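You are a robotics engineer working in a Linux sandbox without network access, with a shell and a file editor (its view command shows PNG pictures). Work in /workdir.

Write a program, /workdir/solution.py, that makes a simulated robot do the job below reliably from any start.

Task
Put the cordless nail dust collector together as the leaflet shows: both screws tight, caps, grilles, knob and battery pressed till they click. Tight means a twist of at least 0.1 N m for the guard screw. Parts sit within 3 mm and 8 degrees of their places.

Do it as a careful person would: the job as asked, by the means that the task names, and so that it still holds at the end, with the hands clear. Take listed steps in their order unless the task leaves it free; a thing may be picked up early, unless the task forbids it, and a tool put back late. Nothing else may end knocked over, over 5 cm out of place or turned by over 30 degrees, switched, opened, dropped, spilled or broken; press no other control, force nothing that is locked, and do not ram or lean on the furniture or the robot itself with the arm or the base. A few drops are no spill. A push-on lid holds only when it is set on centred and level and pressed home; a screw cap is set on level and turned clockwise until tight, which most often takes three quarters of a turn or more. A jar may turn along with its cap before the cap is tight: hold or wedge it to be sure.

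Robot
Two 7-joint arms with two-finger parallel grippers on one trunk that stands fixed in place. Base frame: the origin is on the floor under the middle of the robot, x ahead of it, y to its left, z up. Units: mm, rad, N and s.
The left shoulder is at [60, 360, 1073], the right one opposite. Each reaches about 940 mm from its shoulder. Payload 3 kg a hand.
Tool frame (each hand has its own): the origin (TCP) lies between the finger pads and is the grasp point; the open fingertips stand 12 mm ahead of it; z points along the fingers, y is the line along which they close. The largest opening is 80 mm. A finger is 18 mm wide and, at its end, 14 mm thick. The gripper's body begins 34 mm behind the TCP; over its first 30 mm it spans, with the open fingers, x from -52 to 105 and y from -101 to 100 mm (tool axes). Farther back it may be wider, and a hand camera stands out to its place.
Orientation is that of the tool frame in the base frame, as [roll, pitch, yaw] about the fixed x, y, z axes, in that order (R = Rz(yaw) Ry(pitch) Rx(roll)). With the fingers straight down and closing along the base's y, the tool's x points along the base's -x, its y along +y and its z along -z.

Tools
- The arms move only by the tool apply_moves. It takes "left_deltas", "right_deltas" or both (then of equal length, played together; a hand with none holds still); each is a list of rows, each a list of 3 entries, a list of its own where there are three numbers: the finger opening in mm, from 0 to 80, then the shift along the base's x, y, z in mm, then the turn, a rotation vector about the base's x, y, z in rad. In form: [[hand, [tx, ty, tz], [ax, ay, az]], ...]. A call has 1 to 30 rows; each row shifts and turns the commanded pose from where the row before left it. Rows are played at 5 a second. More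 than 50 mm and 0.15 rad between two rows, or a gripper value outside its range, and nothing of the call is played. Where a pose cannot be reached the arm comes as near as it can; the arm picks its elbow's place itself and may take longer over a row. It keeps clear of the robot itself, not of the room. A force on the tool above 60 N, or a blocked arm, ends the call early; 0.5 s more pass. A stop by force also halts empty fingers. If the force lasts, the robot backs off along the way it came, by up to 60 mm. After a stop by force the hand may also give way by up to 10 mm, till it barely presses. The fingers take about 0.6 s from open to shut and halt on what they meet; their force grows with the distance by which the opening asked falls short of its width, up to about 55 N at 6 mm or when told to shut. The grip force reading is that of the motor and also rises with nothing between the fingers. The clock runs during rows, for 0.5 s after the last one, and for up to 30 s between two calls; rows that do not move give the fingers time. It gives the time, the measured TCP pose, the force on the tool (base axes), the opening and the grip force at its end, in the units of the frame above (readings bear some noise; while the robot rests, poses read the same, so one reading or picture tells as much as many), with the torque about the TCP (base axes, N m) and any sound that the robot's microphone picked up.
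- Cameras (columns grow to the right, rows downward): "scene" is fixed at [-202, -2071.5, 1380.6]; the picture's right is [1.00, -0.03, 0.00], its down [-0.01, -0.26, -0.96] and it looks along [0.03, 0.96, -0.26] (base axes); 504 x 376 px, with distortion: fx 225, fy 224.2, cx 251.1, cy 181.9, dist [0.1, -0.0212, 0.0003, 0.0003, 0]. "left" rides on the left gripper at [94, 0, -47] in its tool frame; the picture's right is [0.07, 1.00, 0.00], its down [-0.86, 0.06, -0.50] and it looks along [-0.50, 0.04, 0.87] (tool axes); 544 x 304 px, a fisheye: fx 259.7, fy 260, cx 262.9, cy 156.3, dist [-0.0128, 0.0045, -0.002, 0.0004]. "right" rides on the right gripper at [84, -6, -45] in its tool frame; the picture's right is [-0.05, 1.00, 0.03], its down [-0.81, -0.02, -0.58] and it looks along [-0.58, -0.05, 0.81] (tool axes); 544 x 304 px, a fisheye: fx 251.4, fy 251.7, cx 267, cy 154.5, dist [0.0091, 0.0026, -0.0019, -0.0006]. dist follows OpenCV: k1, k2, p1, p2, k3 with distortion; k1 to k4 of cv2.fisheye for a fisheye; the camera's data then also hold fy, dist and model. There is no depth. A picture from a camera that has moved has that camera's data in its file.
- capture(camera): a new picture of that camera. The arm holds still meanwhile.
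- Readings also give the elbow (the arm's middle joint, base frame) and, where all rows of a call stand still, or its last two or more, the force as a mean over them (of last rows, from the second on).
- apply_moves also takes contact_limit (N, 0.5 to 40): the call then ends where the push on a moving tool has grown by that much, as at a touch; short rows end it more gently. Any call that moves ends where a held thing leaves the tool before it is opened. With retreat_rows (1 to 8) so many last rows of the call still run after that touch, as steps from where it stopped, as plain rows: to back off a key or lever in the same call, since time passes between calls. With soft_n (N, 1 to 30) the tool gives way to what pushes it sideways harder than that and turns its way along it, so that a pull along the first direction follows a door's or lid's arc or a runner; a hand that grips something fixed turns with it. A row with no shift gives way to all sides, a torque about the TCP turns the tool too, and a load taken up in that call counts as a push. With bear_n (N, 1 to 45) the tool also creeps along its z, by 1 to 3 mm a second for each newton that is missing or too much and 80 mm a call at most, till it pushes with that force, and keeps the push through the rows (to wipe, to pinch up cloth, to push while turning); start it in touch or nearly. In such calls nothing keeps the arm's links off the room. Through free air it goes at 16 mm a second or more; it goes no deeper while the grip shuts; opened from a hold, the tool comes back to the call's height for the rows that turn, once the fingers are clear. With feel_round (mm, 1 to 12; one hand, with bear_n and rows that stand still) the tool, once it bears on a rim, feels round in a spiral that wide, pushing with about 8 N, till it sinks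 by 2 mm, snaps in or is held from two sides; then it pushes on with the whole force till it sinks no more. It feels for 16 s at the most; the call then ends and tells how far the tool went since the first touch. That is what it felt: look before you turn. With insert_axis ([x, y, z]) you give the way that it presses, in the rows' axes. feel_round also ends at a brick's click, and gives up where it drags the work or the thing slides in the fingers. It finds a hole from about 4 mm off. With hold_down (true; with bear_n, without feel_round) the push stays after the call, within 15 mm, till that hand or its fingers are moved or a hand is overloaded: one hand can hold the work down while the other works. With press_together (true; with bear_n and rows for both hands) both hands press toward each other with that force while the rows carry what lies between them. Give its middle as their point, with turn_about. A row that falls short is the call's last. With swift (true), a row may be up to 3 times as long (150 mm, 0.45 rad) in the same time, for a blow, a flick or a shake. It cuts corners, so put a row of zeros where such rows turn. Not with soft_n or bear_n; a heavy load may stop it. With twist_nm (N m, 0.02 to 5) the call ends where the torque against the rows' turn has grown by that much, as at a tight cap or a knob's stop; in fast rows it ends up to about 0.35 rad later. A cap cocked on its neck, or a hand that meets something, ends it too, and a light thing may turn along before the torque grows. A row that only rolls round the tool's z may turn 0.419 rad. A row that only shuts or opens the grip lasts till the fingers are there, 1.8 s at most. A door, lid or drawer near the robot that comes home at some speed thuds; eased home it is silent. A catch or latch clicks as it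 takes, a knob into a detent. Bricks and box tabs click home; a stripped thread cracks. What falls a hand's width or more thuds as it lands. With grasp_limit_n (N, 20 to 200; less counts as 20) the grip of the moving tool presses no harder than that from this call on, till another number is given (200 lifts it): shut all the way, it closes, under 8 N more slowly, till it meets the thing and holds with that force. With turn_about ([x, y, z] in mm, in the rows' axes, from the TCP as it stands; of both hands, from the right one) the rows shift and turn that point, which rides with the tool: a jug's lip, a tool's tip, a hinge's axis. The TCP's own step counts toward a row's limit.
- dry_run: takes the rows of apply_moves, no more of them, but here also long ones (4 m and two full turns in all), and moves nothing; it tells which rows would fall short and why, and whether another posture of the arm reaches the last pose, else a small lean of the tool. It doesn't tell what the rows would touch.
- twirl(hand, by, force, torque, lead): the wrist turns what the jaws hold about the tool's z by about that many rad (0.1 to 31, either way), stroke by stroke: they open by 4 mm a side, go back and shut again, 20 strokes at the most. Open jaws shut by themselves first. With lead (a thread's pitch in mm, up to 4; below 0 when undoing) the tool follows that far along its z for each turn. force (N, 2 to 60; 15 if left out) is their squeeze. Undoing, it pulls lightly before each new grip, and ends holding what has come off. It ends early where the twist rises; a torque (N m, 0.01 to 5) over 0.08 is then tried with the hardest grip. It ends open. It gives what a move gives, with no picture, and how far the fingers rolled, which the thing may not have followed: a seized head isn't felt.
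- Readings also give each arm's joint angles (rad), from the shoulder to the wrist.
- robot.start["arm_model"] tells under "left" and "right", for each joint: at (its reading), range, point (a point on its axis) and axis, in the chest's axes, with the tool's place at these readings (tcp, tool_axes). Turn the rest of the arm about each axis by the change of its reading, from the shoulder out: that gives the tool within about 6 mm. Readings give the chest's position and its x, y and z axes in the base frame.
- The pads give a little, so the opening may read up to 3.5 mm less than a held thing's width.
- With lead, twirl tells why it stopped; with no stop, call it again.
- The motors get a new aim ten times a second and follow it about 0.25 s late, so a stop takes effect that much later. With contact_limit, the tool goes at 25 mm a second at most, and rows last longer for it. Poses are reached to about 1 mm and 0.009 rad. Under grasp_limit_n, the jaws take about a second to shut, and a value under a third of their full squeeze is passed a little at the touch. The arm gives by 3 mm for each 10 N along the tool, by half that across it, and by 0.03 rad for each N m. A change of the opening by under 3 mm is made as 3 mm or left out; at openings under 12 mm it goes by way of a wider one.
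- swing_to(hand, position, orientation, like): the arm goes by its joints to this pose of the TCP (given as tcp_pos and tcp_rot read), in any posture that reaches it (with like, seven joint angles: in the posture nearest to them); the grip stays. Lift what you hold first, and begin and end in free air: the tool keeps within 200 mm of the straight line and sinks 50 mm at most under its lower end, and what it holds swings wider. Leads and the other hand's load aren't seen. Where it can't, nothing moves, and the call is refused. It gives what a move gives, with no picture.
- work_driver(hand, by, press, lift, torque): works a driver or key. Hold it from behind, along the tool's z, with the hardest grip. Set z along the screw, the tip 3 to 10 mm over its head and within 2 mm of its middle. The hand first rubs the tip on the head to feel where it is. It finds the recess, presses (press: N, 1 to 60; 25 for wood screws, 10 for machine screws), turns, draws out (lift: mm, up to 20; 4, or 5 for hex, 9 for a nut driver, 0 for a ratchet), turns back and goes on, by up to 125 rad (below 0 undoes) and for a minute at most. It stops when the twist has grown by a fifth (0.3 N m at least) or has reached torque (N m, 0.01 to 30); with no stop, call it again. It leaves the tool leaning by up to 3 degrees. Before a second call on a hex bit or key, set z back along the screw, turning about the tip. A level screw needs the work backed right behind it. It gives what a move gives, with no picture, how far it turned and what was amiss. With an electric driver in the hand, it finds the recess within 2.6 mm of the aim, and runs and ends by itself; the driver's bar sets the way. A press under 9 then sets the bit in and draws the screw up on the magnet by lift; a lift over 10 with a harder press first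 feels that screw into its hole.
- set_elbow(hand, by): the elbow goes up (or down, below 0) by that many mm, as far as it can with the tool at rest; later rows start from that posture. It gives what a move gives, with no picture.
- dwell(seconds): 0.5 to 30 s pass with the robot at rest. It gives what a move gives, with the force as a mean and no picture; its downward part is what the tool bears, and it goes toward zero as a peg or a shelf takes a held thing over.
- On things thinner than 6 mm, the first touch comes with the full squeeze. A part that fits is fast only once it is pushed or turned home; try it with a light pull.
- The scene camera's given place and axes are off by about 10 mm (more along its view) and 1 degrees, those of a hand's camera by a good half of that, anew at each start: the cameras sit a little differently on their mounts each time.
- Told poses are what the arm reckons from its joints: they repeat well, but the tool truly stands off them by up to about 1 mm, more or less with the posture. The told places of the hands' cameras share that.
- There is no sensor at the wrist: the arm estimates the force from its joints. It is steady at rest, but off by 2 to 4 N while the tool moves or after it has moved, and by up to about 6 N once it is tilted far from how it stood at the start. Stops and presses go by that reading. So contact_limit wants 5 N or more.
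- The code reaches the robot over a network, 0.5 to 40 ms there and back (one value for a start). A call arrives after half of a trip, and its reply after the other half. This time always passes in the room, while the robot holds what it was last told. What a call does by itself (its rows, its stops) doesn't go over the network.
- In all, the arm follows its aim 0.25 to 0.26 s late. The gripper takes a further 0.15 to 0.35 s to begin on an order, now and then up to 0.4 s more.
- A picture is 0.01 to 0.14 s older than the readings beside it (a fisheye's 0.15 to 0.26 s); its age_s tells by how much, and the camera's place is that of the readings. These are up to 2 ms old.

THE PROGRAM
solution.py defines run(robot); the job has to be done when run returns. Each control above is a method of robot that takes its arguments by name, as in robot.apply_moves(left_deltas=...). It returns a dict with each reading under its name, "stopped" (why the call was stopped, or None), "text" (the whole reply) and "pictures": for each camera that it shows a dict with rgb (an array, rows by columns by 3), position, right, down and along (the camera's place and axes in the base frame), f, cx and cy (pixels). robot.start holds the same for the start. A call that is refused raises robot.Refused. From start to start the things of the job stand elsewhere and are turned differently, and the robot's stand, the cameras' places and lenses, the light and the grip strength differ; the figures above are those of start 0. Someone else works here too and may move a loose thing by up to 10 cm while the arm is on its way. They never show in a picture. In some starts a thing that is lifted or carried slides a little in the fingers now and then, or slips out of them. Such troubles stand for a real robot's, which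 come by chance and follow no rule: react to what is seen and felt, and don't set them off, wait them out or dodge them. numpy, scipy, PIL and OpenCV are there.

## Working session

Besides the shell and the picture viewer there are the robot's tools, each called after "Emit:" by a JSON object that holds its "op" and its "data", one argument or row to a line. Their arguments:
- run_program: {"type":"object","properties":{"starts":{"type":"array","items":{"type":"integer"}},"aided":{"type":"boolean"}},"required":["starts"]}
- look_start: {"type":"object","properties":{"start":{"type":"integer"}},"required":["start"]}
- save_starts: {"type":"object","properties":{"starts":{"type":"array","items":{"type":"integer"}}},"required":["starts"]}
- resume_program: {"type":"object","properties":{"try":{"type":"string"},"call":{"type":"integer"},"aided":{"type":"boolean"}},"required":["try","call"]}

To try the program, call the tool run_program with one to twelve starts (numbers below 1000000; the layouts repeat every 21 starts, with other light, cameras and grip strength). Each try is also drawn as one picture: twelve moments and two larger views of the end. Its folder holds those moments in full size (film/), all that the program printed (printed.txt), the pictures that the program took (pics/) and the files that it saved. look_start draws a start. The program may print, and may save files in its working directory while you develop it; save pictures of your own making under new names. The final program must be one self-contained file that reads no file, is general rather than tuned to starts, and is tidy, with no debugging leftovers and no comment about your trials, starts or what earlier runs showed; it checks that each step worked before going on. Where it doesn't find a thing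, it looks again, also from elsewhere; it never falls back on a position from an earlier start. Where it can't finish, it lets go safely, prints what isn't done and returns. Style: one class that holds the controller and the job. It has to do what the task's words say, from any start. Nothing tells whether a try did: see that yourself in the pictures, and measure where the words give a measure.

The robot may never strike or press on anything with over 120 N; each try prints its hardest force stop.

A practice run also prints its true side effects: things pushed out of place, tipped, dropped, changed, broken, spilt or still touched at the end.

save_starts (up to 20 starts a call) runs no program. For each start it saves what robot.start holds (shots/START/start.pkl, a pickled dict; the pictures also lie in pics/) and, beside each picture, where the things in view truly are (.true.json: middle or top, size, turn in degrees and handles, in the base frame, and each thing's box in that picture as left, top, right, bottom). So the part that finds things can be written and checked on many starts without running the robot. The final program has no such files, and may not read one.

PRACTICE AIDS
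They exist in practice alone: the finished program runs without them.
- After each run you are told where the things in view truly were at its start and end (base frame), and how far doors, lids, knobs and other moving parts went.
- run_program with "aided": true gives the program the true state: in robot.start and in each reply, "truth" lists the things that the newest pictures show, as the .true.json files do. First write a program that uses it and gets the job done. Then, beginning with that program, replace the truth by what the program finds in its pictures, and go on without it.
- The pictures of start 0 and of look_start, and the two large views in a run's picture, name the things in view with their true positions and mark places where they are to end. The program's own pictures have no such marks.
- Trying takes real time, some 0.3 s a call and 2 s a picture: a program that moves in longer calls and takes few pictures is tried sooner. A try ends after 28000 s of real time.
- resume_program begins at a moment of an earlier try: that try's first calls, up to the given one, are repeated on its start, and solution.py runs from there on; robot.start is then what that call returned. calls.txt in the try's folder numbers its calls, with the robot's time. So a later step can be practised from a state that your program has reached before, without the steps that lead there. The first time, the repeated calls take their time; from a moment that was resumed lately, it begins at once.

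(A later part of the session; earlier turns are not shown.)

```bash
cd /workdir && sed -n '/how to hold and move a part/,$p' src/d_planning.py
```

```text
# ---------------------------------------------------------------- how to hold and move a part

def grip(tool, width, cost, seats=True):
    """A way to hold a part, with the camera on either side. seats: it is exact enough to seat the part."""
    return [Record(tool=tool @ DOWN @ turn(Z, a), width=width, cost=cost, seats=seats) for a in (0, 180)]


def leaning_grips(width, floor, leans, frame=np.eye(4), cost=0.):
    """Grips across the part's axis, leaning toward x, with the fingers' low corner at the floor."""
    corners = np.interp(leans, (0, 15, 30, 45, 70), (9, 7, 5, 4.5, -1))
    return [g for lean, corner in zip(leans, corners) for g in
            grip(frame @ shift(corner, 0, floor) @ turn(Y, lean) @ shift(-9, 0, FINGERTIP), width, cost + min(lean, 30) / 25)]


def tumbling_grips(width, height, floor):
    leans = (0, 10, 20, 32, 44, 56, 68)
    return (leaning_grips(width, floor, leans) + leaning_grips(width, floor, leans, shift(0, 0, height) @ UPSIDE_DOWN)
            + grip(shift(FINGERTIP - 6, 0, height / 2) @ ON_SIDE, width, 1.5))


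GRIPS = {
    'fan': leaning_grips(18, 9, (0, 10, 20, 32)),
    'cap': tumbling_grips(17, 10, 1.3),
    'guard': leaning_grips(8, 11, (0, 10, 20, 32, 42)),
    'screw': leaning_grips(11, 11.2, [0]) + grip(shift(-4.6, 0, 8.8) @ turn(Y, 74) @ shift(-9, 0, FINGERTIP), 11, 1) + [
        g for yaw in range(0, 360, 18) for lean, corner in ((0, 9), (10, 5), (32, 4)) for g in
        grip(turn(Y, -74) @ shift(10, 0, -2) @ turn(Z, yaw) @ shift(corner, 0, 0) @ turn(Y, lean)
             @ shift(-9, 0, FINGERTIP), 11 + 5 * abs(np.sin(np.radians(yaw))),
             5.6 - .4 * corner + 3 * abs(np.sin(np.radians(yaw))), False)]
    + leaning_grips(11, .8, (0, 15, 26, 38, 48), shift(0, 0, 15) @ UPSIDE_DOWN @ shift(-3.5, 0, 0)),
    'filter': leaning_grips(70, 9.5, (0, 10, 20, 32, 42), turn(Z, 90)) + leaning_grips(50, 6, (0, 10, 20, 32, 42)),
    'grille': leaning_grips(56, 4.5, (0, 10, 20, 32, 42)) + leaning_grips(76, 3, (0, 10, 20, 32, 42), turn(Z, 90), 4),
    'battery': leaning_grips(60, 30, (0, 10, 20, 32, 45, 58, 70, 76)) + grip(shift(7, 0, 23) @ ON_SIDE, 60, 0, False)
    + grip(shift(7, 0, 23) @ ON_SIDE @ turn(Z, 90), 46, 0, False) + leaning_grips(20, 30, (0, 15, 30), turn(Z, 90)),
    'knob': tumbling_grips(26, 16, 4),
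    'rest': [g for roll, width in ((0, 34), (90, 24), (180, 34)) for depth in (18, 10) for y in (0, 20, -20) if y or roll < 180
             for yaw, leans in ((90, (0, 15)), (-90, [15])) for g in
             leaning_grips(width, 29 - width / 2 - depth, leans, shift(0, y, 21) @ turn(Y, roll) @ turn(Z, yaw), (abs(y) + 18 - depth) / 15)],
    'driver': [g for lean in (50, 56, 62) for z in (166, 172) for g in
               grip(shift(0, 0, z) @ turn(Y, -lean) @ shift(0, 0, 3), 33, (lean - 50) / 8)[:1]]
    + [g for lean in (70, 90, 110) for z, width in ((114, 27), (150, 32), (170, 33)) for g in
       grip(shift(0, 0, z) @ turn(Y, -lean) @ shift(0, 0, 5), width, (abs(lean - 90) + abs(z - 150)) / 20, False)],
}
TOPPLING = {'cap': (0, 10, -10, 20, -20), 'knob': (0, 10, -10, 20, -20), 'battery': (0, 7, -7), 'rest': (0, 15, -15, 31, -31),
            'screw': (0, 30, 40)}
RELAY_COST = 4
HALF_TURNS = np.array([turn(Z, 0), turn(Z, 180)])


def free_spots(terrain, board, count=12):
    """The middles of the widest bare patches of the board, except behind the housing."""
    points = carry(board, lattice(np.arange(-174, 166, 2), spread(444, 2), [BOARD])).reshape(170, -1, 3)
    room = cv2.distanceTransform((np.abs(headroom(terrain, 0, points)) < 2.5).astype(np.uint8), cv2.DIST_L2, 5) * 2
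    room[130:, 130:-130] = 0
    spots = []
    while len(spots) < count and room.max() > 24:
        spots.append(points[np.unravel_index(room.argmax(), room.shape)])
        room[length(points - spots[-1]) < 85] = 0
    return spots


def stop(pose, landings=None, cost=0., seat=False, barred=()):
    """A pose that a part can rest in, the poses from which it settles there, and the arms that may not bring it."""
    return Record(pose=pose, landings=landings or [pose], cost=cost, seat=seat, barred=list(barred))


def relays(kind, terrain, board):
    """The stops on the bare board where the part can be set down and taken anew."""
    stops, level = [], board[2, 3] + BOARD
    for spot, attitude in itertools.product(free_spots(terrain, board, 18), kind.attitudes[:1 if kind is SCREW else None]):
        brink = max(*np.abs(carry(inverse(board), spot)[:2]) - (85, 360), 0) / 25
        for yaw in range(0, 360 if kind.turned or attitude is ON_SIDE else 180, 30 if kind.form.radius < 60 else 15):
            pose = resting(kind.form, board @ turn(Z, yaw) @ attitude, spot, level)
            footprint = carry(pose, kind.form.sparse) * (1, 1, 0) + level * Z
            if headroom(terrain, 9, footprint).min() > -2.5 and headroom(terrain, 0, footprint).max() < 2.5:
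                tilts = TOPPLING.get(kind.name, [0])[:1 if kind is REST and attitude[2, 2] > .99 else None]
                stops.append(stop(pose, [resting(kind.form, pose @ turn(Y, a), spot, level) for a in tilts],
                                  RELAY_COST + (headroom(terrain, 15, footprint).min() < -2.5) + brink))
    return stops


def holds(kind, terrain, shoulders, groups, spins):
    """For each group of a part's poses, each arm and each grip: the least cost, and the pose that has it."""
    grips = GRIPS[kind.name]
    poses = np.array([pose @ spin for group in groups for pose in group for spin in spins])
    floors = np.repeat([carry(pose, kind.form.hull)[:, 2].min() for group in groups for pose in group], len(spins) * len(grips))
    tilts = np.repeat([angle_between(pose[:3, 2], group[0][:3, 2]) for group in groups for pose in group], len(spins))
    tools = (poses[:, None] @ np.array([g.tool for g in grips])).reshape(-1, 4, 4)
    costs = appraise(terrain, shoulders, tools, np.tile([g.width for g in grips], len(poses)), floors)
    costs = costs.reshape(len(shoulders), len(poses), -1) + tilts[:, None] / 12
    ends = np.cumsum([0] + [len(group) * len(spins) for group in groups])
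    return (np.array([costs[:, a:b].min(1) for a, b in zip(ends, ends[1:])]),
            np.array([poses[a + costs[:, a:b].argmin(1)] for a, b in zip(ends, ends[1:])]))


def picks(kind, terrain, shoulders, pose):
    """For each arm and each grip: the least cost of taking the part, and its pose once the fingers have shut.

    The shutting fingers can roll the wrist rest a little.
    """
    rolls = (0, 10, -10, 20, -20) if kind is REST and pose[2, 2] < .99 else [0]
    costs, poses = holds(kind, terrain, shoulders, [[pose @ shift(0, 0, 21) @ turn(Y, a) @ shift(0, 0, -21) for a in rolls]], kind.spins)
    return costs[0], poses[0]


def dragging(kind, terrain, shoulders, pose, board):
    """The direction in which a hemmed-in part comes within the hands' grasp soonest."""
    ways, hull = np.array([(board @ turn(Z, angle))[:3, 0] for angle in range(0, 360, 30)]), carry(pose, kind.form.sparse)
    costs, least = np.full((1, len(ways)), np.inf), min(headroom(terrain, 0, hull).min(), 0) - 3
    for index, way in enumerate(ways):
        for distance in (12, 24, 45, 75):
            if distance > 8 * costs.min() or headroom(terrain, 0, hull + np.arange(3, distance, 3)[:, None, None] * way).min() < least:
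                break
            cost = picks(kind, terrain, shoulders, shift(*distance * way) @ pose)[0].min() + distance / 8
            costs[0, index] = min(costs[0, index], cost)
    return cheapest(costs, ways)


def next_hop(kind, terrain, shoulders, start, goal, stops, doubts, aside=False):
    """The first pick and place on the cheapest way from start to goal, by way of any of the stops.

    doubts adds a cost for each arm and grip at the start. With aside, the hop must end on a stop.
    """
    grips, places = GRIPS[kind.name], [goal] + stops
    costs, poses = {}, {}
    for action, groups in (('take', [[s.pose] for s in places]), ('put', [s.landings for s in places])):
        found = [holds(kind, terrain, shoulders, some, spins) for some, spins in
                 ((groups[:1], kind.spins), (groups[1:], HALF_TURNS)) if some]
        costs[action], poses[action] = (np.concatenate(column) for column in zip(*found))
    costs['put'] += [[[s.cost + (g.cost if g.seats or not s.seat else np.inf) for g in grips]] for s in places]
    costs['put'][0, goal.barred] = np.inf
    remaining = np.r_[0, np.full(len(stops), 50. if aside else np.inf)]
    for _ in range(3):
        onward = (costs['put'] + remaining[:, None, None]).min(0)
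        remaining = np.minimum(remaining, (costs['take'] + onward).min((1, 2)))
    remaining[0] = np.inf if aside else 0
    first, spun = picks(kind, terrain, shoulders, start)
    total = first + doubts + costs['put'] + remaining[:, None, None]
    place, arm, way = np.unravel_index(total.argmin(), total.shape)
    return Record(cost=total.min(), arm=arm, way=way, grip=grips[way], start=spun[arm, way],
                  end=poses['put'][place, arm, way], stop=places[place])


def driver_stroke(terrain, shoulder, head, held, bearing):
    """The poses of the screwdriver, its tip on a screw's head, along a good quarter of a clockwise turn.

    The fingers point about bearing degrees inward of the arm's own direction, which keeps the wrist bent.
    """
    poses = head @ DRIVER.spins[::-1]
    tools = poses @ inverse(held)
    best = carry(turn(Z, -bearing * np.sign(shoulder[1])), head[:3, 3] - shoulder)
    costs = appraise(terrain, [shoulder], tools, np.full(36, 33))[0] + (angle_between(tools[:, :2, 2], best[:2]) / 60) ** 2
    strokes = (np.arange(36)[:, None] + np.arange(11)) % 36
    return cheapest(costs[strokes].mean(1)[None], poses[strokes])
```

```bash
cd /workdir && python3 - <<'EOF'
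import cv2,numpy as np
fs=['726','738','749','760','764','793','795','774','777']
ims=[]
for f in fs:
    im=cv2.imread(f'runs/068_start98/pics/{f}_right.png')[::-1,::-1].copy(); cv2.putText(im,f,(5,25),0,.9,(0,255,255),2); ims.append(im)
cv2.imwrite('v/a.png',np.vstack([np.hstack(ims[i:i+3]) for i in range(0,9,3)]))
EOF
sed -n 712,747p runs/068_start98/calls.txt | tr '\n' ';'; ls -d runs/*_start14 runs/*_start35 runs/*_start56 runs/*_start77 2>/dev/null; sed -n '/def mount/,/def aim_driver/p' src/e_job.py
```

```text
712 1345.8 s capture;713 1350.0 s apply_moves;714 1350.0 s capture;715 1352.0 s apply_moves;716 1353.8 s apply_moves;717 1354.9 s apply_moves;718 1358.0 s apply_moves;719 1361.9 s apply_moves;720 1361.9 s capture;721 1364.5 s apply_moves;722 1364.5 s capture;723 1368.6 s apply_moves;724 1368.7 s capture;725 1372.4 s apply_moves;726 1372.4 s capture;727 1375.0 s apply_moves;728 1375.0 s capture;729 1381.4 s apply_moves;730 1384.1 s apply_moves;731 1384.1 s capture;732 1386.7 s apply_moves;733 1386.7 s capture;734 1390.9 s apply_moves;735 1390.9 s capture;736 1394.7 s apply_moves;737 1394.7 s capture;738 1397.3 s apply_moves;739 1397.3 s capture;740 1433.4 s apply_moves;741 1437.8 s apply_moves;742 1437.8 s capture;743 1439.5 s apply_moves;744 1439.6 s capture;745 1472.1 s apply_moves;746 1472.1 s capture;747 1474.7 s apply_moves;runs/043_start14
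runs/045_start14
runs/046_start14
runs/052_start56
runs/058_start77
    def mount(self, kind, number):
        """Fetches a part of the kind and makes it fast in the seat of that number."""
        seat = kind.seats[number - 1]
        part = next((part for part in self.parts if part.kind is kind
                     and (part.fitted == number or not part.fitted and not self.jammed and self.sits_in(part, seat))), None)
        if part is None:
            for other in self.loose():
                if other.kind is not kind and (np.abs(carry(inverse(self.housing), middle_of(other))[:2]) < (80, 120)).all():
                    self.set_aside(other, middle_of(other))
            parts, goal = self.available(kind), self.goal(kind, seat)
            part = min(parts, key=lambda part: len(parts) > 1 and min(self.plan(part, goal).cost, 40)
                       - middle_of(part) @ (0, np.sign(seat[1, 3]) / 200, .3))
            hand, landing = self.fetch(part, goal)
            self.jammed = False
            self.insert(hand, levelled(inverse(self.housing) @ landing))
            self.check_seat(part, hand, seat)
        if not part.fitted:
            part.fitted, part.seat = number, seat
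        if kind is SCREW:
            self.run_down(part)
        elif kind is not FAN:
            self.press_home(part)

    # ------------------------------------------------------------ the screws

    def roll(self, hand, angle, sink):
        """Rolls the wrist clockwise while it sinks, opens the fingers, and rolls back above the guard's collars."""
        start, end, shares = hand.aim, shift(0, 0, -sink) @ hand.aim, np.linspace(0, 1, int(angle / 23.6) + 2)
        self.play((hand, self.rows(hand, [shift(0, 0, -sink * share) @ start @ turn(Z, angle * share) for share in shares[1:]])))
        self.set_fingers(hand, 17)
        self.play((hand, self.rows(hand, [shift(0, 0, 7) @ end @ turn(Z, angle * share) for share in (1, *shares[::-1], 0)])))
        self.lower(hand, 7)

    def run_down(self, screw):
        """Turns the screw down with the fingers until its head lies on the guard.

        The fingers open only where they stand alongside the guard's collars.
        """
        for tolerance, squeeze in ((.45, 20), (.45, 30), (1, 40), (1, 40)):
            point = carry(self.housing, (*screw.seat[:2, 3], SCREW.height - THREAD))
            hand = min(self.hands, key=lambda hand: length(point - hand.shoulder))
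            proud = self.touch(point, [hand], 10)[1] - point[2] if screw.seat[2, 3] else THREAD - 1
            note('proud', proud)  #D
            if proud < -2.5 or proud > THREAD + 2:
                self.miss(screw)
            if proud < tolerance:
                return
            yaws = [yaw for yaw in easy_yaw(hand.shoulder, point) + spread(141, 3) if abs(turn(Z, yaw)[:, 1] @ self.housing[:, 1]) < .67]
            hand.opening, screw.seat = 19, shift(*screw.seat[:2, 3], -THREAD)
            self.travel(hand, shift(*point + (proud + 9.3 + 16) * Z) @ turn(Z, yaws[-1]) @ DOWN)
            if self.lower(hand, 16, stride=3, limit=6) > 2:
                self.lift(hand, 20)
                raise Setback('the fingers met something')
            gain = PITCH * np.ptp(yaws) / 360
            for _ in np.arange(proud, -1 if proud > 2 else -.3, -gain):
                self.set_fingers(hand, 0, grasp_limit_n=squeeze)
                if abs(self.read(hand, 'width') - 10) > 2.5:
                    break
                self.roll(hand, np.ptp(yaws), gain * (self.tool(hand)[2, 3] > point[2] + 9.9))
            self.let_go(hand)
        raise Setback('it does not turn down')

    def head_of(self, screw):
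        return self.housing @ screw.seat @ shift(0, 0, SCREW.height)

    def aim_driver(self, hand, screw, bearing):
```

View /workdir/v/a.png

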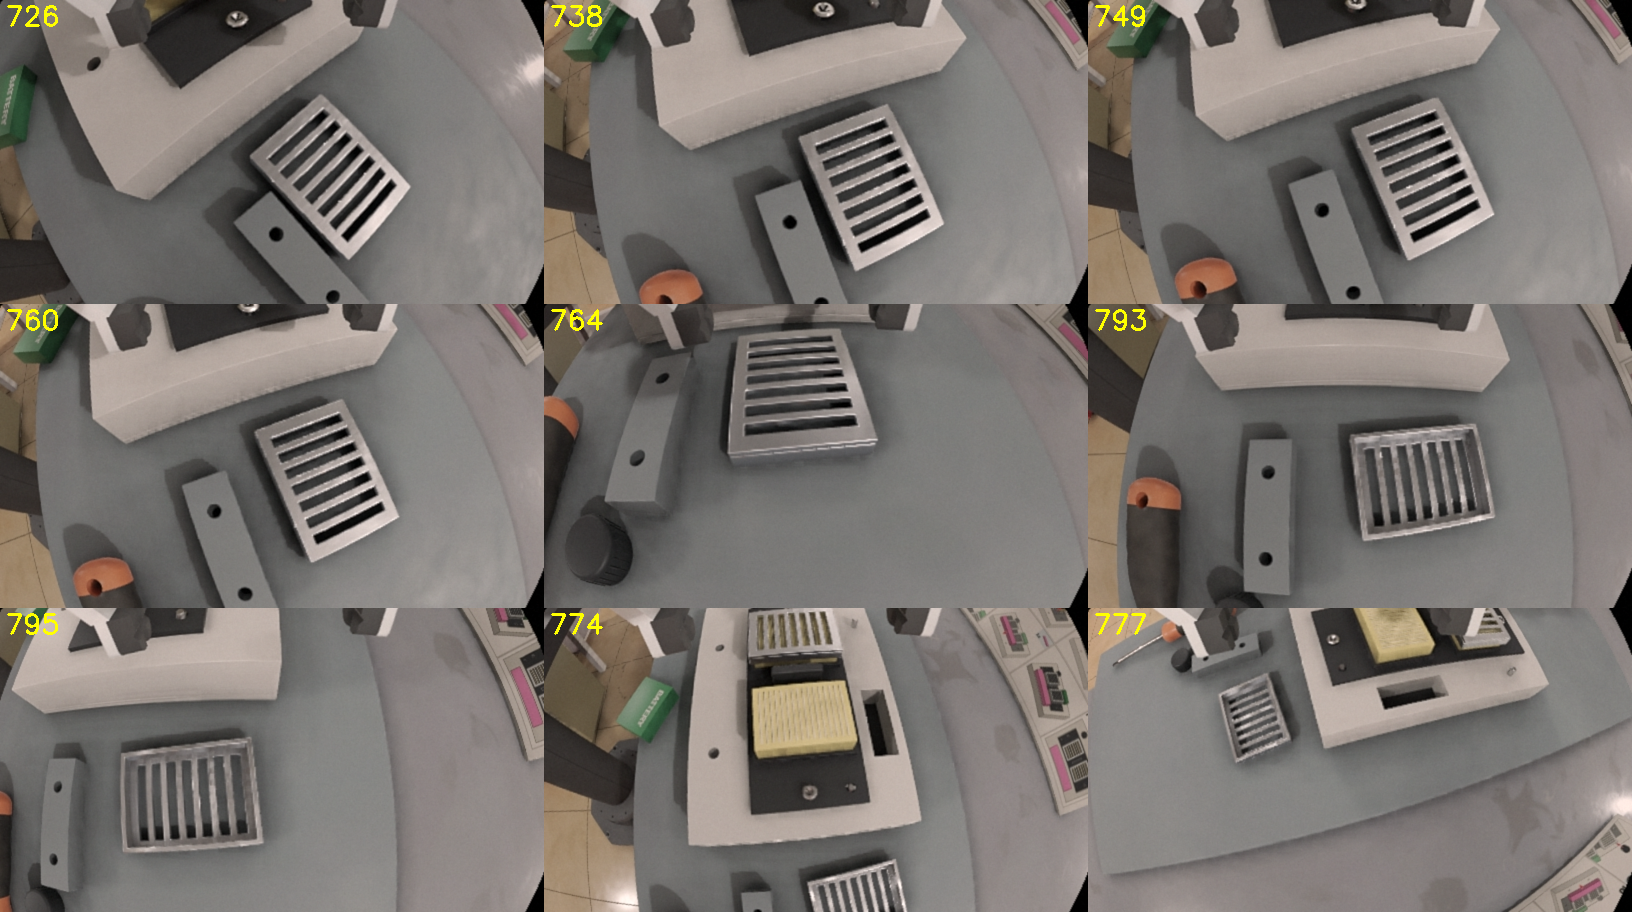

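```bash
cd /workdir && sed -n 1,135p src/c_finding.py; sed -n '/^SHAPES/,/^}/p' src/a_geometry.py
```

```text
# ---------------------------------------------------------------- the parts
# Heights are measured from the housing's top. A part's own frame stands at its foot, turned as when assembled.

BOARD, TABLE = -42., -54.
UPRIGHT, ON_SIDE, UPSIDE_DOWN = (turn(Y, a) for a in (0, 90, 180))


def kind_of_part(name, seats, entry, breadth, tint=None, attitudes=(UPRIGHT,), turned=False, clicks=False):
    """entry: how far above its seat the part begins to fit. tint: its hue and saturation. turned: it is round."""
    form = SHAPES[name]
    return Record(name=name, form=form, seats=[shift(*seat) for seat in seats], entry=entry, breadth=breadth, tint=tint,
                  attitudes=attitudes, turned=turned, clicks=clicks, small=form.radius < 20, height=form.hull[:, 2].max(),
                  spins=np.array([turn(Z, a) for a in range(0, 360, 10 if turned else 180)]))


ANY_WAY_UP = (UPRIGHT, ON_SIDE, UPSIDE_DOWN)
FAN = kind_of_part('fan', [(5, -41, -30), (5, 41, -30)], 24, 60, (-150, .45), turned=True)
CAP = kind_of_part('cap', [(5, -41, -11.5), (5, 41, -11.5)], 5.5, 17, (-2, .8), ANY_WAY_UP, turned=True, clicks=True)
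GUARD = kind_of_part('guard', [(5, 0, 0)], 7, 86)
SCREW = kind_of_part('screw', [(5, 94, 0), (5, -94, 0)], 4, 11, None, (turn(Y, 74), UPSIDE_DOWN), turned=True)
FILTER = kind_of_part('filter', [(5, 41, 4), (5, -41, 4)], 6, 50, (41, .22))
GRILLE = kind_of_part('grille', [(5, 41, 17), (5, -41, 17)], 7, 50, clicks=True)
BATTERY = kind_of_part('battery', [(69, -40, -24)], 24, 40, (135, .25), (UPRIGHT, ON_SIDE), clicks=True)
KNOB = kind_of_part('knob', [(69, 70, 1.7)], 9.5, 26, None, ANY_WAY_UP, turned=True, clicks=True)
REST = kind_of_part('rest', [(-66, 0, -9)], 9, 34, (-15, .25), [turn(Y, a) for a in (0, 34, -34, 90, -90, 180)])
DRIVER = kind_of_part('driver', [], 0, 26, (28, .6), [turn(Y, 87.6)], turned=True)


# ---------------------------------------------------------------- finding the parts

PLAN_CELL = 1.5
PLAN = lattice(spread(270, PLAN_CELL) + 40, spread(600, PLAN_CELL), [BOARD + 4]).reshape(361, 801, 3)


def find_housing(view, level):
    """The housing in a picture from high above."""
    poses = [shift(x, y, level) @ turn(Z, yaw) for x in range(620, 900, 80) for y in spread(200, 80) + view.camera[1, 3]
             for yaw in spread(24, 2)]
    poses = sweep([view], SHAPES['housing'], poses, lattice(spread(40, 3), spread(40, 3), [0]), 8)
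    return best_fit([view], SHAPES['housing'], poses, (20, 20, 20, .5, .5, 5), reaches=(6, 4, 2.5, 1.5))


def find_leaflet(views, housing):
    """The leaflet's pose. It leans back behind the board, whose edge must not be taken for its foot."""
    screens = [(SHAPES['housing'], housing), (shape(filling(0, 0, 165, 450, TABLE, BOARD + 3)), housing)]
    poses = [housing @ shift(200, y, -50) @ turn(Z, yaw) @ turn(Y, -55) for y in spread(140, 70) for yaw in spread(16, 2)]
    poses = sweep(views, SHAPES['leaflet'], poses, lattice(spread(32, 2), spread(36, 3), [0]), 6, screens)
    return best_fit(views, SHAPES['leaflet'], poses, (10, 10, .3, .1, .1, 3), screens=screens).pose


def levelled(pose):
    return shift(*pose[:3, 3]) @ turn(Z, np.degrees(np.arctan2(pose[1, 0], pose[0, 0])))


def colours(view, board, things):
    """The view's colours as logarithms, measured against the board's grey."""
    if not hasattr(view, 'colour'):
        points = carry(board, lattice(spread(150, 8), spread(430, 8), [BOARD]))
        pixels, colour = project(view, points), np.log(blur(view.image, .7) + 8)
        bare = in_sight(view, points) & (sample(cover(view, things, 2), pixels) == 0)
        view.colour = colour - np.median(sample(colour, pixels)[bare] if bare.sum() > 20 else colour.reshape(-1, 3), 0)
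    return view.colour


def likeness(kind, colour):
    """From 0 to 1: how much the colours are that of the kind of part."""
    chroma = colour @ np.exp(2j * np.pi * np.arange(3) / 3).astype(np.complex64)
    if kind.tint is None:
        return np.clip(2 - np.abs(chroma) / .15, 0, 1) * (np.clip(-colour.mean(-1), 0, 1) if kind is GUARD else 1)
    chroma = chroma * np.exp(-1j * np.radians(kind.tint[0])) / kind.tint[1]
    return np.clip(chroma.real - 1.3 * np.abs(chroma.imag), 0, 1) * np.clip(3.2 - chroma.real, 0, 1)


def cue(kind, colour, free):
    """A map that peaks where a part of the kind may lie, from colours laid out on the board's plane."""
    size, light, match = kind.breadth / PLAN_CELL, colour.mean(-1), likeness(kind, colour) * free
    if kind.tint or kind is GUARD:
        return blur(match, .3 * size) - cv2.blur(match, (int(2.5 * size),) * 2)
    across, down = np.gradient(light)
    grain = (across + 1j * down) ** 2 * match
    if kind is KNOB:
        grain /= np.abs(grain) + 4e-4
        offsets = lattice(spread(13, 1), spread(13, 1)).reshape(27, 27, 2) @ (1, 1j)
        ring = np.exp(2j * np.angle(offsets) - (np.abs(offsets) - size / 2) ** 2 / 2) / (8 * size)
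        roundness = cv2.filter2D(grain.real, -1, ring.real) + cv2.filter2D(grain.imag, -1, ring.imag)
        return blur(cv2.dilate(np.maximum(roundness, 0) ** 2, disc(2)), 1.5) * match
    striped = np.hypot(blur(grain.real, .3 * size), blur(grain.imag, .3 * size))
    if kind is GRILLE:
        return 4 * np.sqrt(striped)
    speckled = np.sqrt(np.maximum(blur(np.abs(grain), .3 * size) - 1.1 * striped, 0))
    return 6 * np.sqrt(speckled * blur(cv2.morphologyEx(light, cv2.MORPH_TOPHAT, disc(4)) * free, .3 * size))


def likely_spots(kind, views, board, things, area, count):
    """The most promising places for a part of the kind within an area of the plan, apart from the things known."""
    total, weights = np.zeros((2,) + PLAN.shape[:2])
    points = carry(board, PLAN)
    things = [(form, pose) for form, pose in things if kind.small or form is not SHAPES['blocks']]
    for view in views:
        pixels, ray = project(view, points), view.camera[:3, 3] - points
        free = in_picture(view, pixels) & (sample(cover(view, [*things, *view.screens], 2), pixels) == 0)
        weight = (ray[..., 2] * 9e4 / length(ray) ** 3) ** 2 * blur(free, .15 * min(kind.breadth, 30)) ** 6
        total += weight * cue(kind, sample(colours(view, board, things), pixels), free)
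        weights += weight
    merit = total / (weights + .05) * area
    spots, least = [], max(.08, .25 * merit.max())
    while len(spots) < count and merit.max() > least:
        peak, cut = np.unravel_index(merit.argmax(), merit.shape), .45 * merit.max()
        around = length(points - points[peak]) < 1.6 * kind.form.radius
        labels = cv2.connectedComponents((around & (merit > cut)).astype(np.uint8))[1]
        blob = labels == labels[peak]
        spots.append(np.average(points[blob], 0, merit[blob] - cut * (kind.form.radius < 60)))
        merit[blob | (length(points - spots[-1]) < min(1.2 * kind.form.radius + 4, 2 * kind.breadth))] = 0
    return spots


def best_views(views, point, count, things=()):
    seeing = [v for v in views if in_sight(v, point + lattice(*[spread(6, 6)] * 3), things).mean() > .3]
    return sorted(seeing, key=lambda v: length(v.camera[:3, 3] - point))[:count]


def nearby(things, point, distance):
    return [(form, pose) for form, pose in things if length(carry(pose, form.hull) - point).min() < distance]


def purity(kind, views, pose):
    """From 0 to 1: how well the colours inside the part's outline suit its kind."""
    values = np.concatenate([likeness(kind, v.colour[cover(v, [(kind.form, pose)]) > 0]) for v in views])
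    return values.sum() / (len(values) + 5)


def clutter(views, thing):
    """How much the pictures glint just outside a thing's outline."""
SHAPES = {
    'pads': shape(*map(pad, BOTH)),
    'housing': shape(altered(box(0, 0, 88, 125, -42, 0), solid=False), filling(0, 0, 88, 125, -42, -30),
                     filling(-60, 0, 28, 125, -42, 0), filling(65, 0, 23, 125, -42, 0),
                     *[filling(0, 101.5 * s, 88, 23.5, -42, 0) for s in BOTH],
                     box(5, 0, 37, 78, 0, 0), box(69, -40, 10.55, 30.55, 0, 0),
                     *[cylinder(5, 41 * s, 3, -30, -6) for s in BOTH],
                     *[hole(5, 94 * s, 0, 3.25) for s in BOTH], *[hole(-66, 55 * s, 0, 4.5) for s in BOTH],
                     *[cylinder(5 + 30 * s, -94 * s, 3, 0, 7) for s in BOTH], cylinder(69, 70, 3, 0, 11)),
    'board': shape(box(-5, 0, 165, 440, -54, -42), box(-45, -205, 12, 40, -42, -26), box(-110, 310, 14, 75, -42, -31),
                   *[hole(-45, -205 + 22 * s, -26, 3.5) for s in BOTH],
                   *[hole(-110, 310 + 55 * s, -31, 4.7) for s in BOTH]),
    'blocks': shape(box(-45, -205, 12, 40, -42, -26), box(-110, 310, 14, 75, -42, -31)),
    'leaflet': shape(box(160, 0, 160, 210, -6, 0)),
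    'fan': shape(cylinder(0, 0, 33, 0, 8), cylinder(0, 0, 9, 8, 18), hole(0, 0, 18, 3.3)),
    'cap': shape(cylinder(0, 0, 8.35, 0, 10, .7), hole(0, 0, 0, 3.2, -1)),
    'guard': shape(box(0, 0, 43, 106, 0, 4), box(0, 0, 18, 4, 4, 24, 1),
                   *[box(0, 41 * s, 38.5, 28.5, 4, 10) for s in BOTH],
                   *[hole(x * s, -94 * s, 4, 3.4) for s in BOTH for x in (0, 30)]),
    'screw': shape(cylinder(0, 0, 1.7, 0, 2.5), cylinder(0, 0, 2.7, 2.5, 11), cylinder(0, 0, 5.2, 11, 15, .3),
                   hole(0, 0, 15, 3), shiny=True),
    'filter': shape(box(0, 0, 35, 25, 0, 20)),
    'grille': shape(box(0, 0, 38, 28, 0, 11), *[box(x, 0, 2.75, 21.5, 11, 11) for x in spread(28, 9.2)]),
    'battery': shape(box(0, 0, 10, 30, 0, 46)),
    'knob': shape(cylinder(0, 0, 13, 0, 16, 1.3), hole(0, 0, 0, 3.2, -1)),
    'rest': shape(box(0, 0, 17, 85, 9, 33, 7.8), *[cylinder(0, 55 * s, 4, 0, 9) for s in BOTH]),
    'driver': shape(rod(1.2, 0, 2), rod(2.4, 2, 13.5), rod(2.7, 13.5, 98),
                    cylinder(0, 0, 13.4, 98, 126, 6), cylinder(0, 0, 12.8, 120, 146, 0, 2.9),
                    cylinder(0, 0, 15.6, 142, 186, 2.1, 1.2), cylinder(0, 0, 17, 170, 204, 16)),
}
```

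```bash
cd /workdir && sed -n '/def hand_over/,/def mount/p' src/e_job.py; sed -n '/^def flight/,/^def /p' src/d_planning.py
```

```text
    def hand_over(self, giver):
        """Passes the wrist rest to the other hand, which takes it from the opposite side. Tells that hand."""
        part, taker, back = giver.load, self.other(giver), shift(0, 0, -90)
        across = part.held @ shift(0, 0, 42) @ turn(X, 180) @ inverse(part.held)
        place = giver.shoulder * X + (500, 0, self.ceiling() + 190)
        offer, tool = self.feasible(meeting(self.terrain(), [giver.shoulder, taker.shoulder], place, across)).choice
        self.travel(giver, offer)
        taker.opening = 70
        self.travel(taker, tool @ back, alone=False)
        if self.lower(taker, 90, up=-tool[:3, 2]) < 3:
            self.set_fingers(taker, 0, grasp_limit_n=200)
        if abs(self.read(taker, 'width') - REST.breadth) < 4:
            part.held, taker.load = inverse(self.tool(taker)) @ self.tool(giver) @ part.held, part
        free = giver if taker.load else taker
        free.load = None
        self.set_fingers(free, 70)
        self.move(free, free.aim @ back, stride=20)
        return self.other(free)

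    def fetch(self, part, goal):
        """Takes the part with a grip that leads to the goal, regripping as needed. Tells the hand and the landing."""
        for _ in range(6):
            self.loosen(part, may_draw=True)
            on_its_back = part.kind is REST and part.pose[2, 2] < -.7
            hop = self.clear_for(lambda other: self.plan(part, stop(part.pose) if on_its_back else goal, other),
                                 [carry(part.pose, part.kind.form.balance), goal.pose[:3, 3]], part)
            hand = self.pick(part, hop)
            if hop.stop is goal:
                return hand, hop.end
            if on_its_back:
                self.put_down(self.hand_over(hand), part.pose)
            else:
                self.set_down(hand, hop.end, hop.stop.pose)
        raise Setback('it does not come to lie the right way')

    # ------------------------------------------------------------ putting parts in

    def insert(self, hand, seat):
        """Sets the load into its seat, which is given in the housing's frame, and lets it go."""
        part, kind = hand.load, hand.load.kind
        entry = kind.entry + (kind.seats[0] - seat)[2, 3]
        self.sounds.clear()

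        def tool_at(height):
            return housing @ shift(0, 0, height) @ seat @ inverse(part.held)

        def outside():
            return (self.tool(hand) - tool_at(entry - 2.5))[2, 3] > 0

        for _ in range(3):
            housing, views = self.housing, []
            self.travel(hand, tool_at(entry + 30))
            for height in (6, 3):
                views.append(self.look(hand))
                self.see_load(hand, views)
                housing = self.find_housing_again([altered(v, screens=[*v.screens, (kind.form, v.tool @ part.held)]) for v in views])
                if not np.isfinite(crowding(self.terrain(), tool_at(4)[None], self.read(hand, 'width')[None] - 4)):
                    raise Setback('it has slid in the fingers')
                self.move(hand, tool_at(entry + height), stride=12)
            self.lower(hand, entry + 4, stride=2, limit=7)
            note('lowered', (self.tool(hand) - tool_at(0))[:3, 3], 'of', entry)  #D
            if (outside() or kind not in (FAN, GUARD, SCREW)) and not self.sounds:
                self.press(hand, 10 if kind is SCREW else 24 if kind is FILTER else 16, tool_at(-1)[2, 3])
                note('pushed', (self.tool(hand) - tool_at(0))[:3, 3])  #D
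            if outside():
                self.feel_round(hand)
                note('felt round', (self.tool(hand) - tool_at(0))[:3, 3])  #D
            if not outside():
                part.pose = housing @ seat
                return self.let_go(hand)
            self.lift(hand, 12)
        raise Setback('it does not go in')

    def sits_in(self, part, seat):
        """Whether the part lies in the seat, or on its way into it."""
        kind, pose = part.kind, inverse(self.housing @ seat) @ part.pose
        return (length(pose[:2, 3]) < 3 and pose[2, 3] < kind.entry + 1.5 and angle_between(pose[:3, 2], Z) < 12
                and (kind.turned or abs(pose[1, 0]) < .1))

    def check_seat(self, part, hand, seat):
        """Looks whether the part that the hand has just let go is in the seat."""
        view, form = self.look(hand), part.kind.form
        part.pose = self.find_housing_again([altered(view, screens=[*view.screens, (form, self.housing @ seat)])]) @ seat
        fit = fit_in_seat(part.kind, [view], part.pose, self.things()[:1])
        note('seated', fit.share, int(fit.extent), untwist(inverse(part.pose) @ fit.pose), **{part.kind.name: part.pose})  #D
        part.pose = fit.pose
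        if fit.extent > 20 and (fit.share < .25 or not self.sits_in(part, seat)):
            raise Setback('it is not in its seat')

    def miss(self, part):
        """A part that is not felt in its seat has to be taken anew if that happens twice."""
        self.jammed = part.missed
        part.fitted, part.missed = None if part.missed else part.fitted, not part.missed
        raise Setback('it is not in its seat')

    def unclicked(self, kind):
        return kind.clicks and self.sounds[-1:] not in (['snap'], ['click'])

    def press_home(self, part):
        """Presses the part down from above, and feels and listens whether it is home.

        A part that hangs high above its catch is only eased down, since a hard push would end in a blow.
        """
        kind, top = part.kind, carry(self.housing @ part.seat, part.kind.height * Z)
        hand, level = self.touch(top, self.hands, kind.entry)
        home, catch = self.tool(hand)[2, 3] + top[2] - level, kind.entry if kind in (FILTER, BATTERY) else 3
        if level > top[2] + catch and self.press(hand, 20, home + catch) > home + catch:
            self.feel_round(hand)
        proud = self.tool(hand)[2, 3] - home
        if proud < catch and (self.unclicked(kind) or kind in (FILTER, REST)):
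            proud = self.press(hand, 54 if kind.clicks else 30, home - 5) - home
        if 1 < proud < catch:
            proud = self.press(hand, 30 if kind is CAP else 48, home + .3) - home
        note('pressed', proud, self.sounds, 'from', level - top[2])  #D
        self.move(hand, shift(0, 0, 30) @ hand.aim)
        if not -4.5 < proud < 2:
            self.miss(part)
        if self.unclicked(kind):
            raise Setback('it has not clicked')

    def mount(self, kind, number):
def flight(terrain, shoulder, start, goal, points, load, floor):
    """Poses that take the points of the hand and of its load up, over the floor and all things, and down to the goal.

    A load stays low, and over the bare board where it can.
    """
    tools = route(shoulder, start, goal)
    bows = lattice(spread(90, 30), spread(90, 30), [0])[:, None] * np.sin(np.linspace(0, np.pi, len(tools)))[:, None]
    hazards = terrain['hazard'].take(cells(carry_each(tools, load) + bows[:, :, None]), mode='clip').sum(-1) / max(len(load), 1)
    costs = length(bows).max(1) / 15 + dot(hazards[:, 1:] + .15, length(np.diff(tools[:, :3, 3] + bows, axis=1)))
    apart = np.abs(np.subtract.outer(*[np.arange(len(tools))] * 2))
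    for bow in bows[[*costs.argsort(), len(bows) // 2]]:
        way = tools.copy()
        way[:, :3, 3] += bow
        swept = carry_each(way, np.vstack([points, load]))
        room = np.minimum(headroom(terrain, 15, swept) - 14, swept[..., 2] - floor).min(1)
        room[[0, -1]] = np.minimum(room[[0, -1]], 0 if len(load) else np.inf)
        needed = (way[:, 2, 3] - room - 9 * np.maximum(apart - (3 if len(load) else 6), 0)).max(1)
        way[:, 2, 3] = needed if len(load) else np.maximum(way[:, 2, 3], needed)
        if np.isfinite(strain(terrain, shoulder, way[4:-1:4])).all():
            break
    return [way[0]] * int(way[0, 2, 3] > start[2, 3]) + [*way[::4], way[-1], goal]


def between(start, goal, count):
```

```bash
cd /workdir && sed -n 135,260p src/c_finding.py; sed -n '/-- shapes/,/^SHAPES/p' src/a_geometry.py
```

```text
    """How much the pictures glint just outside a thing's outline."""
    halos = [v.glint[cover(v, [thing], 8) > cover(v, [thing], 3)] for v in views]
    return np.mean([halo.sum() / (len(halo) + 1) for halo in halos])


def resting(form, pose, spot, level):
    """The pose moved so that the shape's middle is over the spot and its lowest point at the level."""
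    return shift(*(spot - carry(pose, form.middle))[:2], level - carry(pose, form.hull)[:, 2].min()) @ pose


def lies(form, attitude, yaws, terrain, spot):
    """The poses in which the shape comes to rest near the spot when it is let down in the attitude."""
    around = spread(form.radius + 16, 3)
    count = 6 * (np.ptp(headroom(terrain, 0, spot + lattice(around, around, [0]))) > 3)
    angles = np.minimum(9, 800 / np.ptp(carry(attitude, form.hull), axis=0)[1::-1])
    tilts = np.array([twist([0, 0, 0, *steps * angles, 0]) for steps in lattice(spread(count, 1), spread(count, 1))])
    places, found = cells(spot + lattice(spread(16, 8), spread(16, 8), [0])) - cells(spot), {}
    for yaw in yaws:
        poses = turn(Z, yaw) @ tilts @ attitude @ shift(*-form.middle)
        points = spot + carry_each(poses, form.sparse)[:, None]
        falls = (np.float32(points[..., 2]) - terrain[0].take(cells(points) + places[:, None], mode='clip')).min(-1)
        for place, lowest in enumerate((carry_each(poses, form.balance[None])[..., 2] - falls).argmin(0)):
            for tilt in (lowest, len(tilts) // 2):
                found[yaw, tilt, round(falls[tilt, place] / 4)] = shift(*spot - falls[tilt, place] * Z) @ poses[tilt]
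    return list(found.values())


def likeliest(kind, views, things, fits, otherwise):
    """The best of the fits that have the kind's colours and lie outside the other things."""
    core = (kind.form.sparse + kind.form.balance) / 2
    fits = [fit for fit in fits if purity(kind, views, fit.pose) > (.12 if kind is DRIVER else .3)
            and all(inside(*thing, carry(fit.pose, core)).mean() < .2 for thing in things)]
    return max([otherwise, *fits], key=lambda fit: fit.evidence)


def examine(kind, views, board, things, terrain, spot, span):
    """The best fit of a part of the kind within the span of the spot, over all the ways in which it can lie."""
    for view in views:
        colours(view, board, things)
    form, views = kind.form, best_views(views, spot + 12 * Z * (not kind.small), 5, things)
    things, fits = nearby(things, spot, form.radius + 60), []
    if form.shiny:
        metal = [thing for thing in things if thing[0] is DRIVER.form]
        beside = [thing for thing in things if not hidden(*thing, spot, spot[None] - 50 * Z).any()]
        views = [altered(v, glint=v.glint * (cover(v, metal, 11) + cover(v, beside, 2) == 0)) for v in views]
    shifts = lattice(*[spread(span, .6 + .018 * form.radius)] * 2, [0])
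    freedom = (4, 4, .7, .5, .5, 10) if kind.small else (4, 4, 3, 5, 5, 6)
    for attitude in kind.attitudes if views else []:
        yaws = np.arange(0, 360 if kind.turned else 180, min(15, 300 / form.radius))
        poses = lies(form, attitude, [0] if kind.turned and abs(attitude[2, 2]) > .99 else yaws, terrain, spot)
        if kind in (GUARD, REST):
            poses = sorted(poses, key=lambda pose: -purity(kind, views[:2], pose))[:16 + len(poses) // 12]
        fits.append(best_fit(views, form, sweep(views[:3], form, poses, shifts, 2 + len(poses) // 60, things), freedom, screens=things))
        if form.shiny:
            fits[-1].share -= 2.2 * clutter(views, (form, fits[-1].pose))
    return likeliest(kind, views[:3], things, fits, Record(pose=shift(*spot), share=0, evidence=-np.inf))


def fit_askew(kind, views, things, fit):
    """A better fit near the given one, if the part turns out to lie steeply tilted."""
    form, best = kind.form, fit
    things = nearby(things, fit.pose[:3, 3], form.radius + 60)
    for span, step, reach in ((90, 15, 15), (14, 7, 6)):
        middle = shift(*carry(best.pose, form.middle))
        poses = [middle @ twist(np.r_[0, 0, length(tilt[:2]) / 7, tilt]) @ inverse(middle) @ best.pose
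                 for tilt in lattice(spread(span, step), spread(span, step), spread(7, 7)) if length(tilt) < 1.15 * span]
        poses = sweep(views, form, poses, lattice(*[spread(reach, reach / 8)] * 3), 10, things)
        best = likeliest(kind, views, things, [refine(views, form, pose, (4, 4, 4, 8, 8, 8), screens=things) for pose in poses], best)
    return best if best.evidence > 1.2 * fit.evidence else fit


def fit_in_seat(kind, views, seat, things):
    """The fit of a part that is in the seat, or on its way into it."""
    depth = kind.entry / 2
    return follow(views, kind.form, shift(0, 0, depth) @ seat, (1, 1, depth), [0], (.7, .7, 1, 1, 1, 1), things)


def settled(kind, pose, board):
    """The pose set exactly on the board or the table, if it nearly rests there."""
    ups = np.array([(attitude @ spin)[2, :3] for attitude in kind.attitudes for spin in kind.spins]) @ pose[:3, :3].T
    up = ups[ups[:, 2].argmax()]
    upright = turn(unit(np.cross(up, Z)), angle_between(up, Z)) @ pose
    for level in (BOARD, TABLE):
        exact = resting(kind.form, upright, carry(pose, kind.form.middle), board[2, 3] + level)
        if length(carry(exact, kind.form.hull) - carry(pose, kind.form.hull)).max() < 3.5 + kind.form.radius / 80:
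            return exact
    return pose


def label_up(views, pose, things):
    """The battery's pose, turned end for end if its lettering is not at the top."""
    lettering = 0
    for view, face in itertools.product(views, BOTH):
        ends = [carry(pose, lattice([10 * face], spread(22, .5), 23 + end * np.arange(9, 19, .5))) for end in BOTH]
        ray = view.camera[:3, 3] - pose[:3, 3]
        facing = face * unit(ray) @ pose[:3, 0]
        if facing > .3 and all(in_sight(view, end[::37], things).all() for end in ends):
            top, bottom = (sample(view.image, project(view, end))[:, 0].std() for end in ends)
            lettering += facing * (top - bottom)
    return pose if lettering >= 0 else pose @ shift(0, 0, 46) @ turn(X, 180)
# ---------------------------------------------------------------- shapes
# A shape is a list of convex pieces. Each piece holds samples of its edges:
# place, direction, the normals of the two faces that meet there, and the edge's rounding.

SLABS = unit(np.array([(np.cos(a), np.sin(a), 0) for a in np.arange(6) * np.pi / 6]
                      + [(0, 0, 1), (1, 0, 1), (-1, 0, 1), (0, 1, 1), (0, -1, 1)]))


def piece(edges, solid=True):
    edges = np.array(edges, float)
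    place, first, second, rounding = edges[:, :3], edges[:, 6:9], edges[:, 9:12], edges[:, 12:]
    hull = np.vstack([place + rounding * n for n in (first, second, unit(first + second))])
    reach = hull @ SLABS.T
    return Record(edges=edges, solid=solid, hull=np.unique(hull.round(2), axis=0),
                  low=reach.min(0) + .5, high=reach.max(0) - .5)


def along(low, high):
    count = int(np.clip(np.sqrt(high - low) * 1.7, 3, 28))
    return low + (high - low) * (np.arange(count) + .5) / count


def box(x, y, half_x, half_y, bottom, top, rounding=0.):
    """A block; without height it is the outline of an opening in a top face."""
    ends = np.array([[x - half_x, y - half_y, bottom], [x + half_x, y + half_y, top]]) + [[rounding], [-rounding]]
    axes, edges = np.eye(3), []
    for run, a, b in ((0, 1, 2), (1, 0, 2), (2, 0, 1)):
        for i, j in itertools.product((0, 1), (0, 1)):
            if top > bottom or (run < 2 and j):
                second = axes[b] * (2 * j - 1)
                first = axes[a] * (2 * i - 1) if top > bottom else second
                corner = axes[a] * ends[i, a] + axes[b] * ends[j, b]
                edges += [np.r_[corner + axes[run] * s, axes[run], first, second, rounding] for s in along(*ends[:, run])]
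    return piece(edges, top > bottom)


def rim(x, y, z, radius, facing, rounding=0., wall=True):
    count = 4 * int(2 + 1.2 * np.sqrt(radius))
    spokes = [turn(Z, 360 * i / count)[:3, 0] for i in range(count)]
    return [np.r_[(x, y, z - facing * rounding) + spoke * (radius - rounding), np.cross(Z, spoke),
                  spoke if wall else Z * facing, Z * facing, rounding] for spoke in spokes]


def cylinder(x, y, radius, bottom, top, rounding=0., widening=0.):
    flanks = [np.r_[x, y, z, Z * side, np.zeros(6), radius + widening * (z - bottom) / (top - bottom)]
              for side in BOTH for z in along(bottom + rounding, top - rounding)]
    return piece(rim(x, y, bottom, radius, -1, rounding) + rim(x, y, top, radius + widening, 1, rounding) + flanks)


def rod(radius, bottom, top):
    """A thin cylinder, of which only the flanks show."""
    flanks = [np.r_[0, 0, z, Z * side, np.zeros(6), radius] for side in BOTH for z in np.arange(bottom + 1, top, 1.8)]
    return altered(cylinder(0, 0, radius, bottom, top), edges=np.array(flanks))


def hole(x, y, z, radius, facing=1):
    return piece(rim(x, y, z, radius, facing, wall=False), solid=False)


def altered(record, **changes):
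    return Record(**{**vars(record), **changes})


def filling(*sizes):
    """A block that hides what is behind it and shows no edges of its own."""
    return altered(box(*sizes), edges=np.zeros((0, 13)))


def shape(*pieces, shiny=False):
    solids = [p for p in pieces if p.solid]
    hull = np.vstack([p.hull for p in solids])
    middle = (hull.min(0) + hull.max(0)) / 2
    pieces = solids + [p for p in pieces if not p.solid]
    return Record(shiny=shiny, edges=np.vstack([p.edges for p in pieces]), pieces=pieces, solids=solids, hull=hull,
                  owner=np.repeat(np.arange(len(pieces)), [len(p.edges) for p in pieces]),
                  middle=middle, radius=length(hull - middle).max(), sparse=hull[::len(hull) // 200 + 1],
                  balance=np.average([p.hull.mean(0) for p in solids], 0, [np.ptp(p.hull, axis=0).prod() for p in solids]),
                  low=np.array([p.low for p in solids]), high=np.array([p.high for p in solids]))


def joined(members):
    """One shape from several, each shifted to its place."""
    return shape(*[altered(p, edges=p.edges + np.r_[place, np.zeros(10)], hull=p.hull + place,
                           low=p.low + SLABS @ place, high=p.high + SLABS @ place)
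                   for form, place in members for p in form.pieces])


def hidden(form, pose, eye, points):
    """For each point and each solid piece of the shape: whether the piece hides the point from the eye."""
    back = inverse(pose)
    start = carry(back, eye) @ SLABS.T
    run = (carry(back, points) @ SLABS.T - start)[:, None] + 1e-9
    near, far = (form.low - start) / run, (form.high - start) / run
    enter, leave = np.minimum(near, far).max(-1), np.maximum(near, far).min(-1)
    return (enter < leave) & (enter < 1) & (leave > 0)


def inside(form, pose, points):
    reach = (carry(inverse(pose), points) @ SLABS.T)[:, None]
    return ((reach > form.low) & (reach < form.high)).all(-1).any(-1)


def fingers(opening):
    return shape(*[box(0, s * (opening / 2 + 7.3), 9.3, 8, -12, 12.7) for s in BOTH],
                 *[box(0, s * (opening / 2 + 14), 12, 15, -60, -6) for s in BOTH])


def pad(side):
    """The edges of an open finger's pad that its own camera sees."""
    return piece([np.r_[8.5, side * y, z, Y, X, X, 0] for y in np.arange(41.5, 49) for z in (-7.2, 9.8)]
                 + [np.r_[8.5, side * 49.5, z, Z, X, X, 0] for z in np.arange(-5.5, 9.5, 1.5)]
                 + [np.r_[-8.5, side * 40, z, Z, X, X, 0] for z in (-6, -4.5, -3, 5.5, 7, 8.5)])


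SHAPES = {
```

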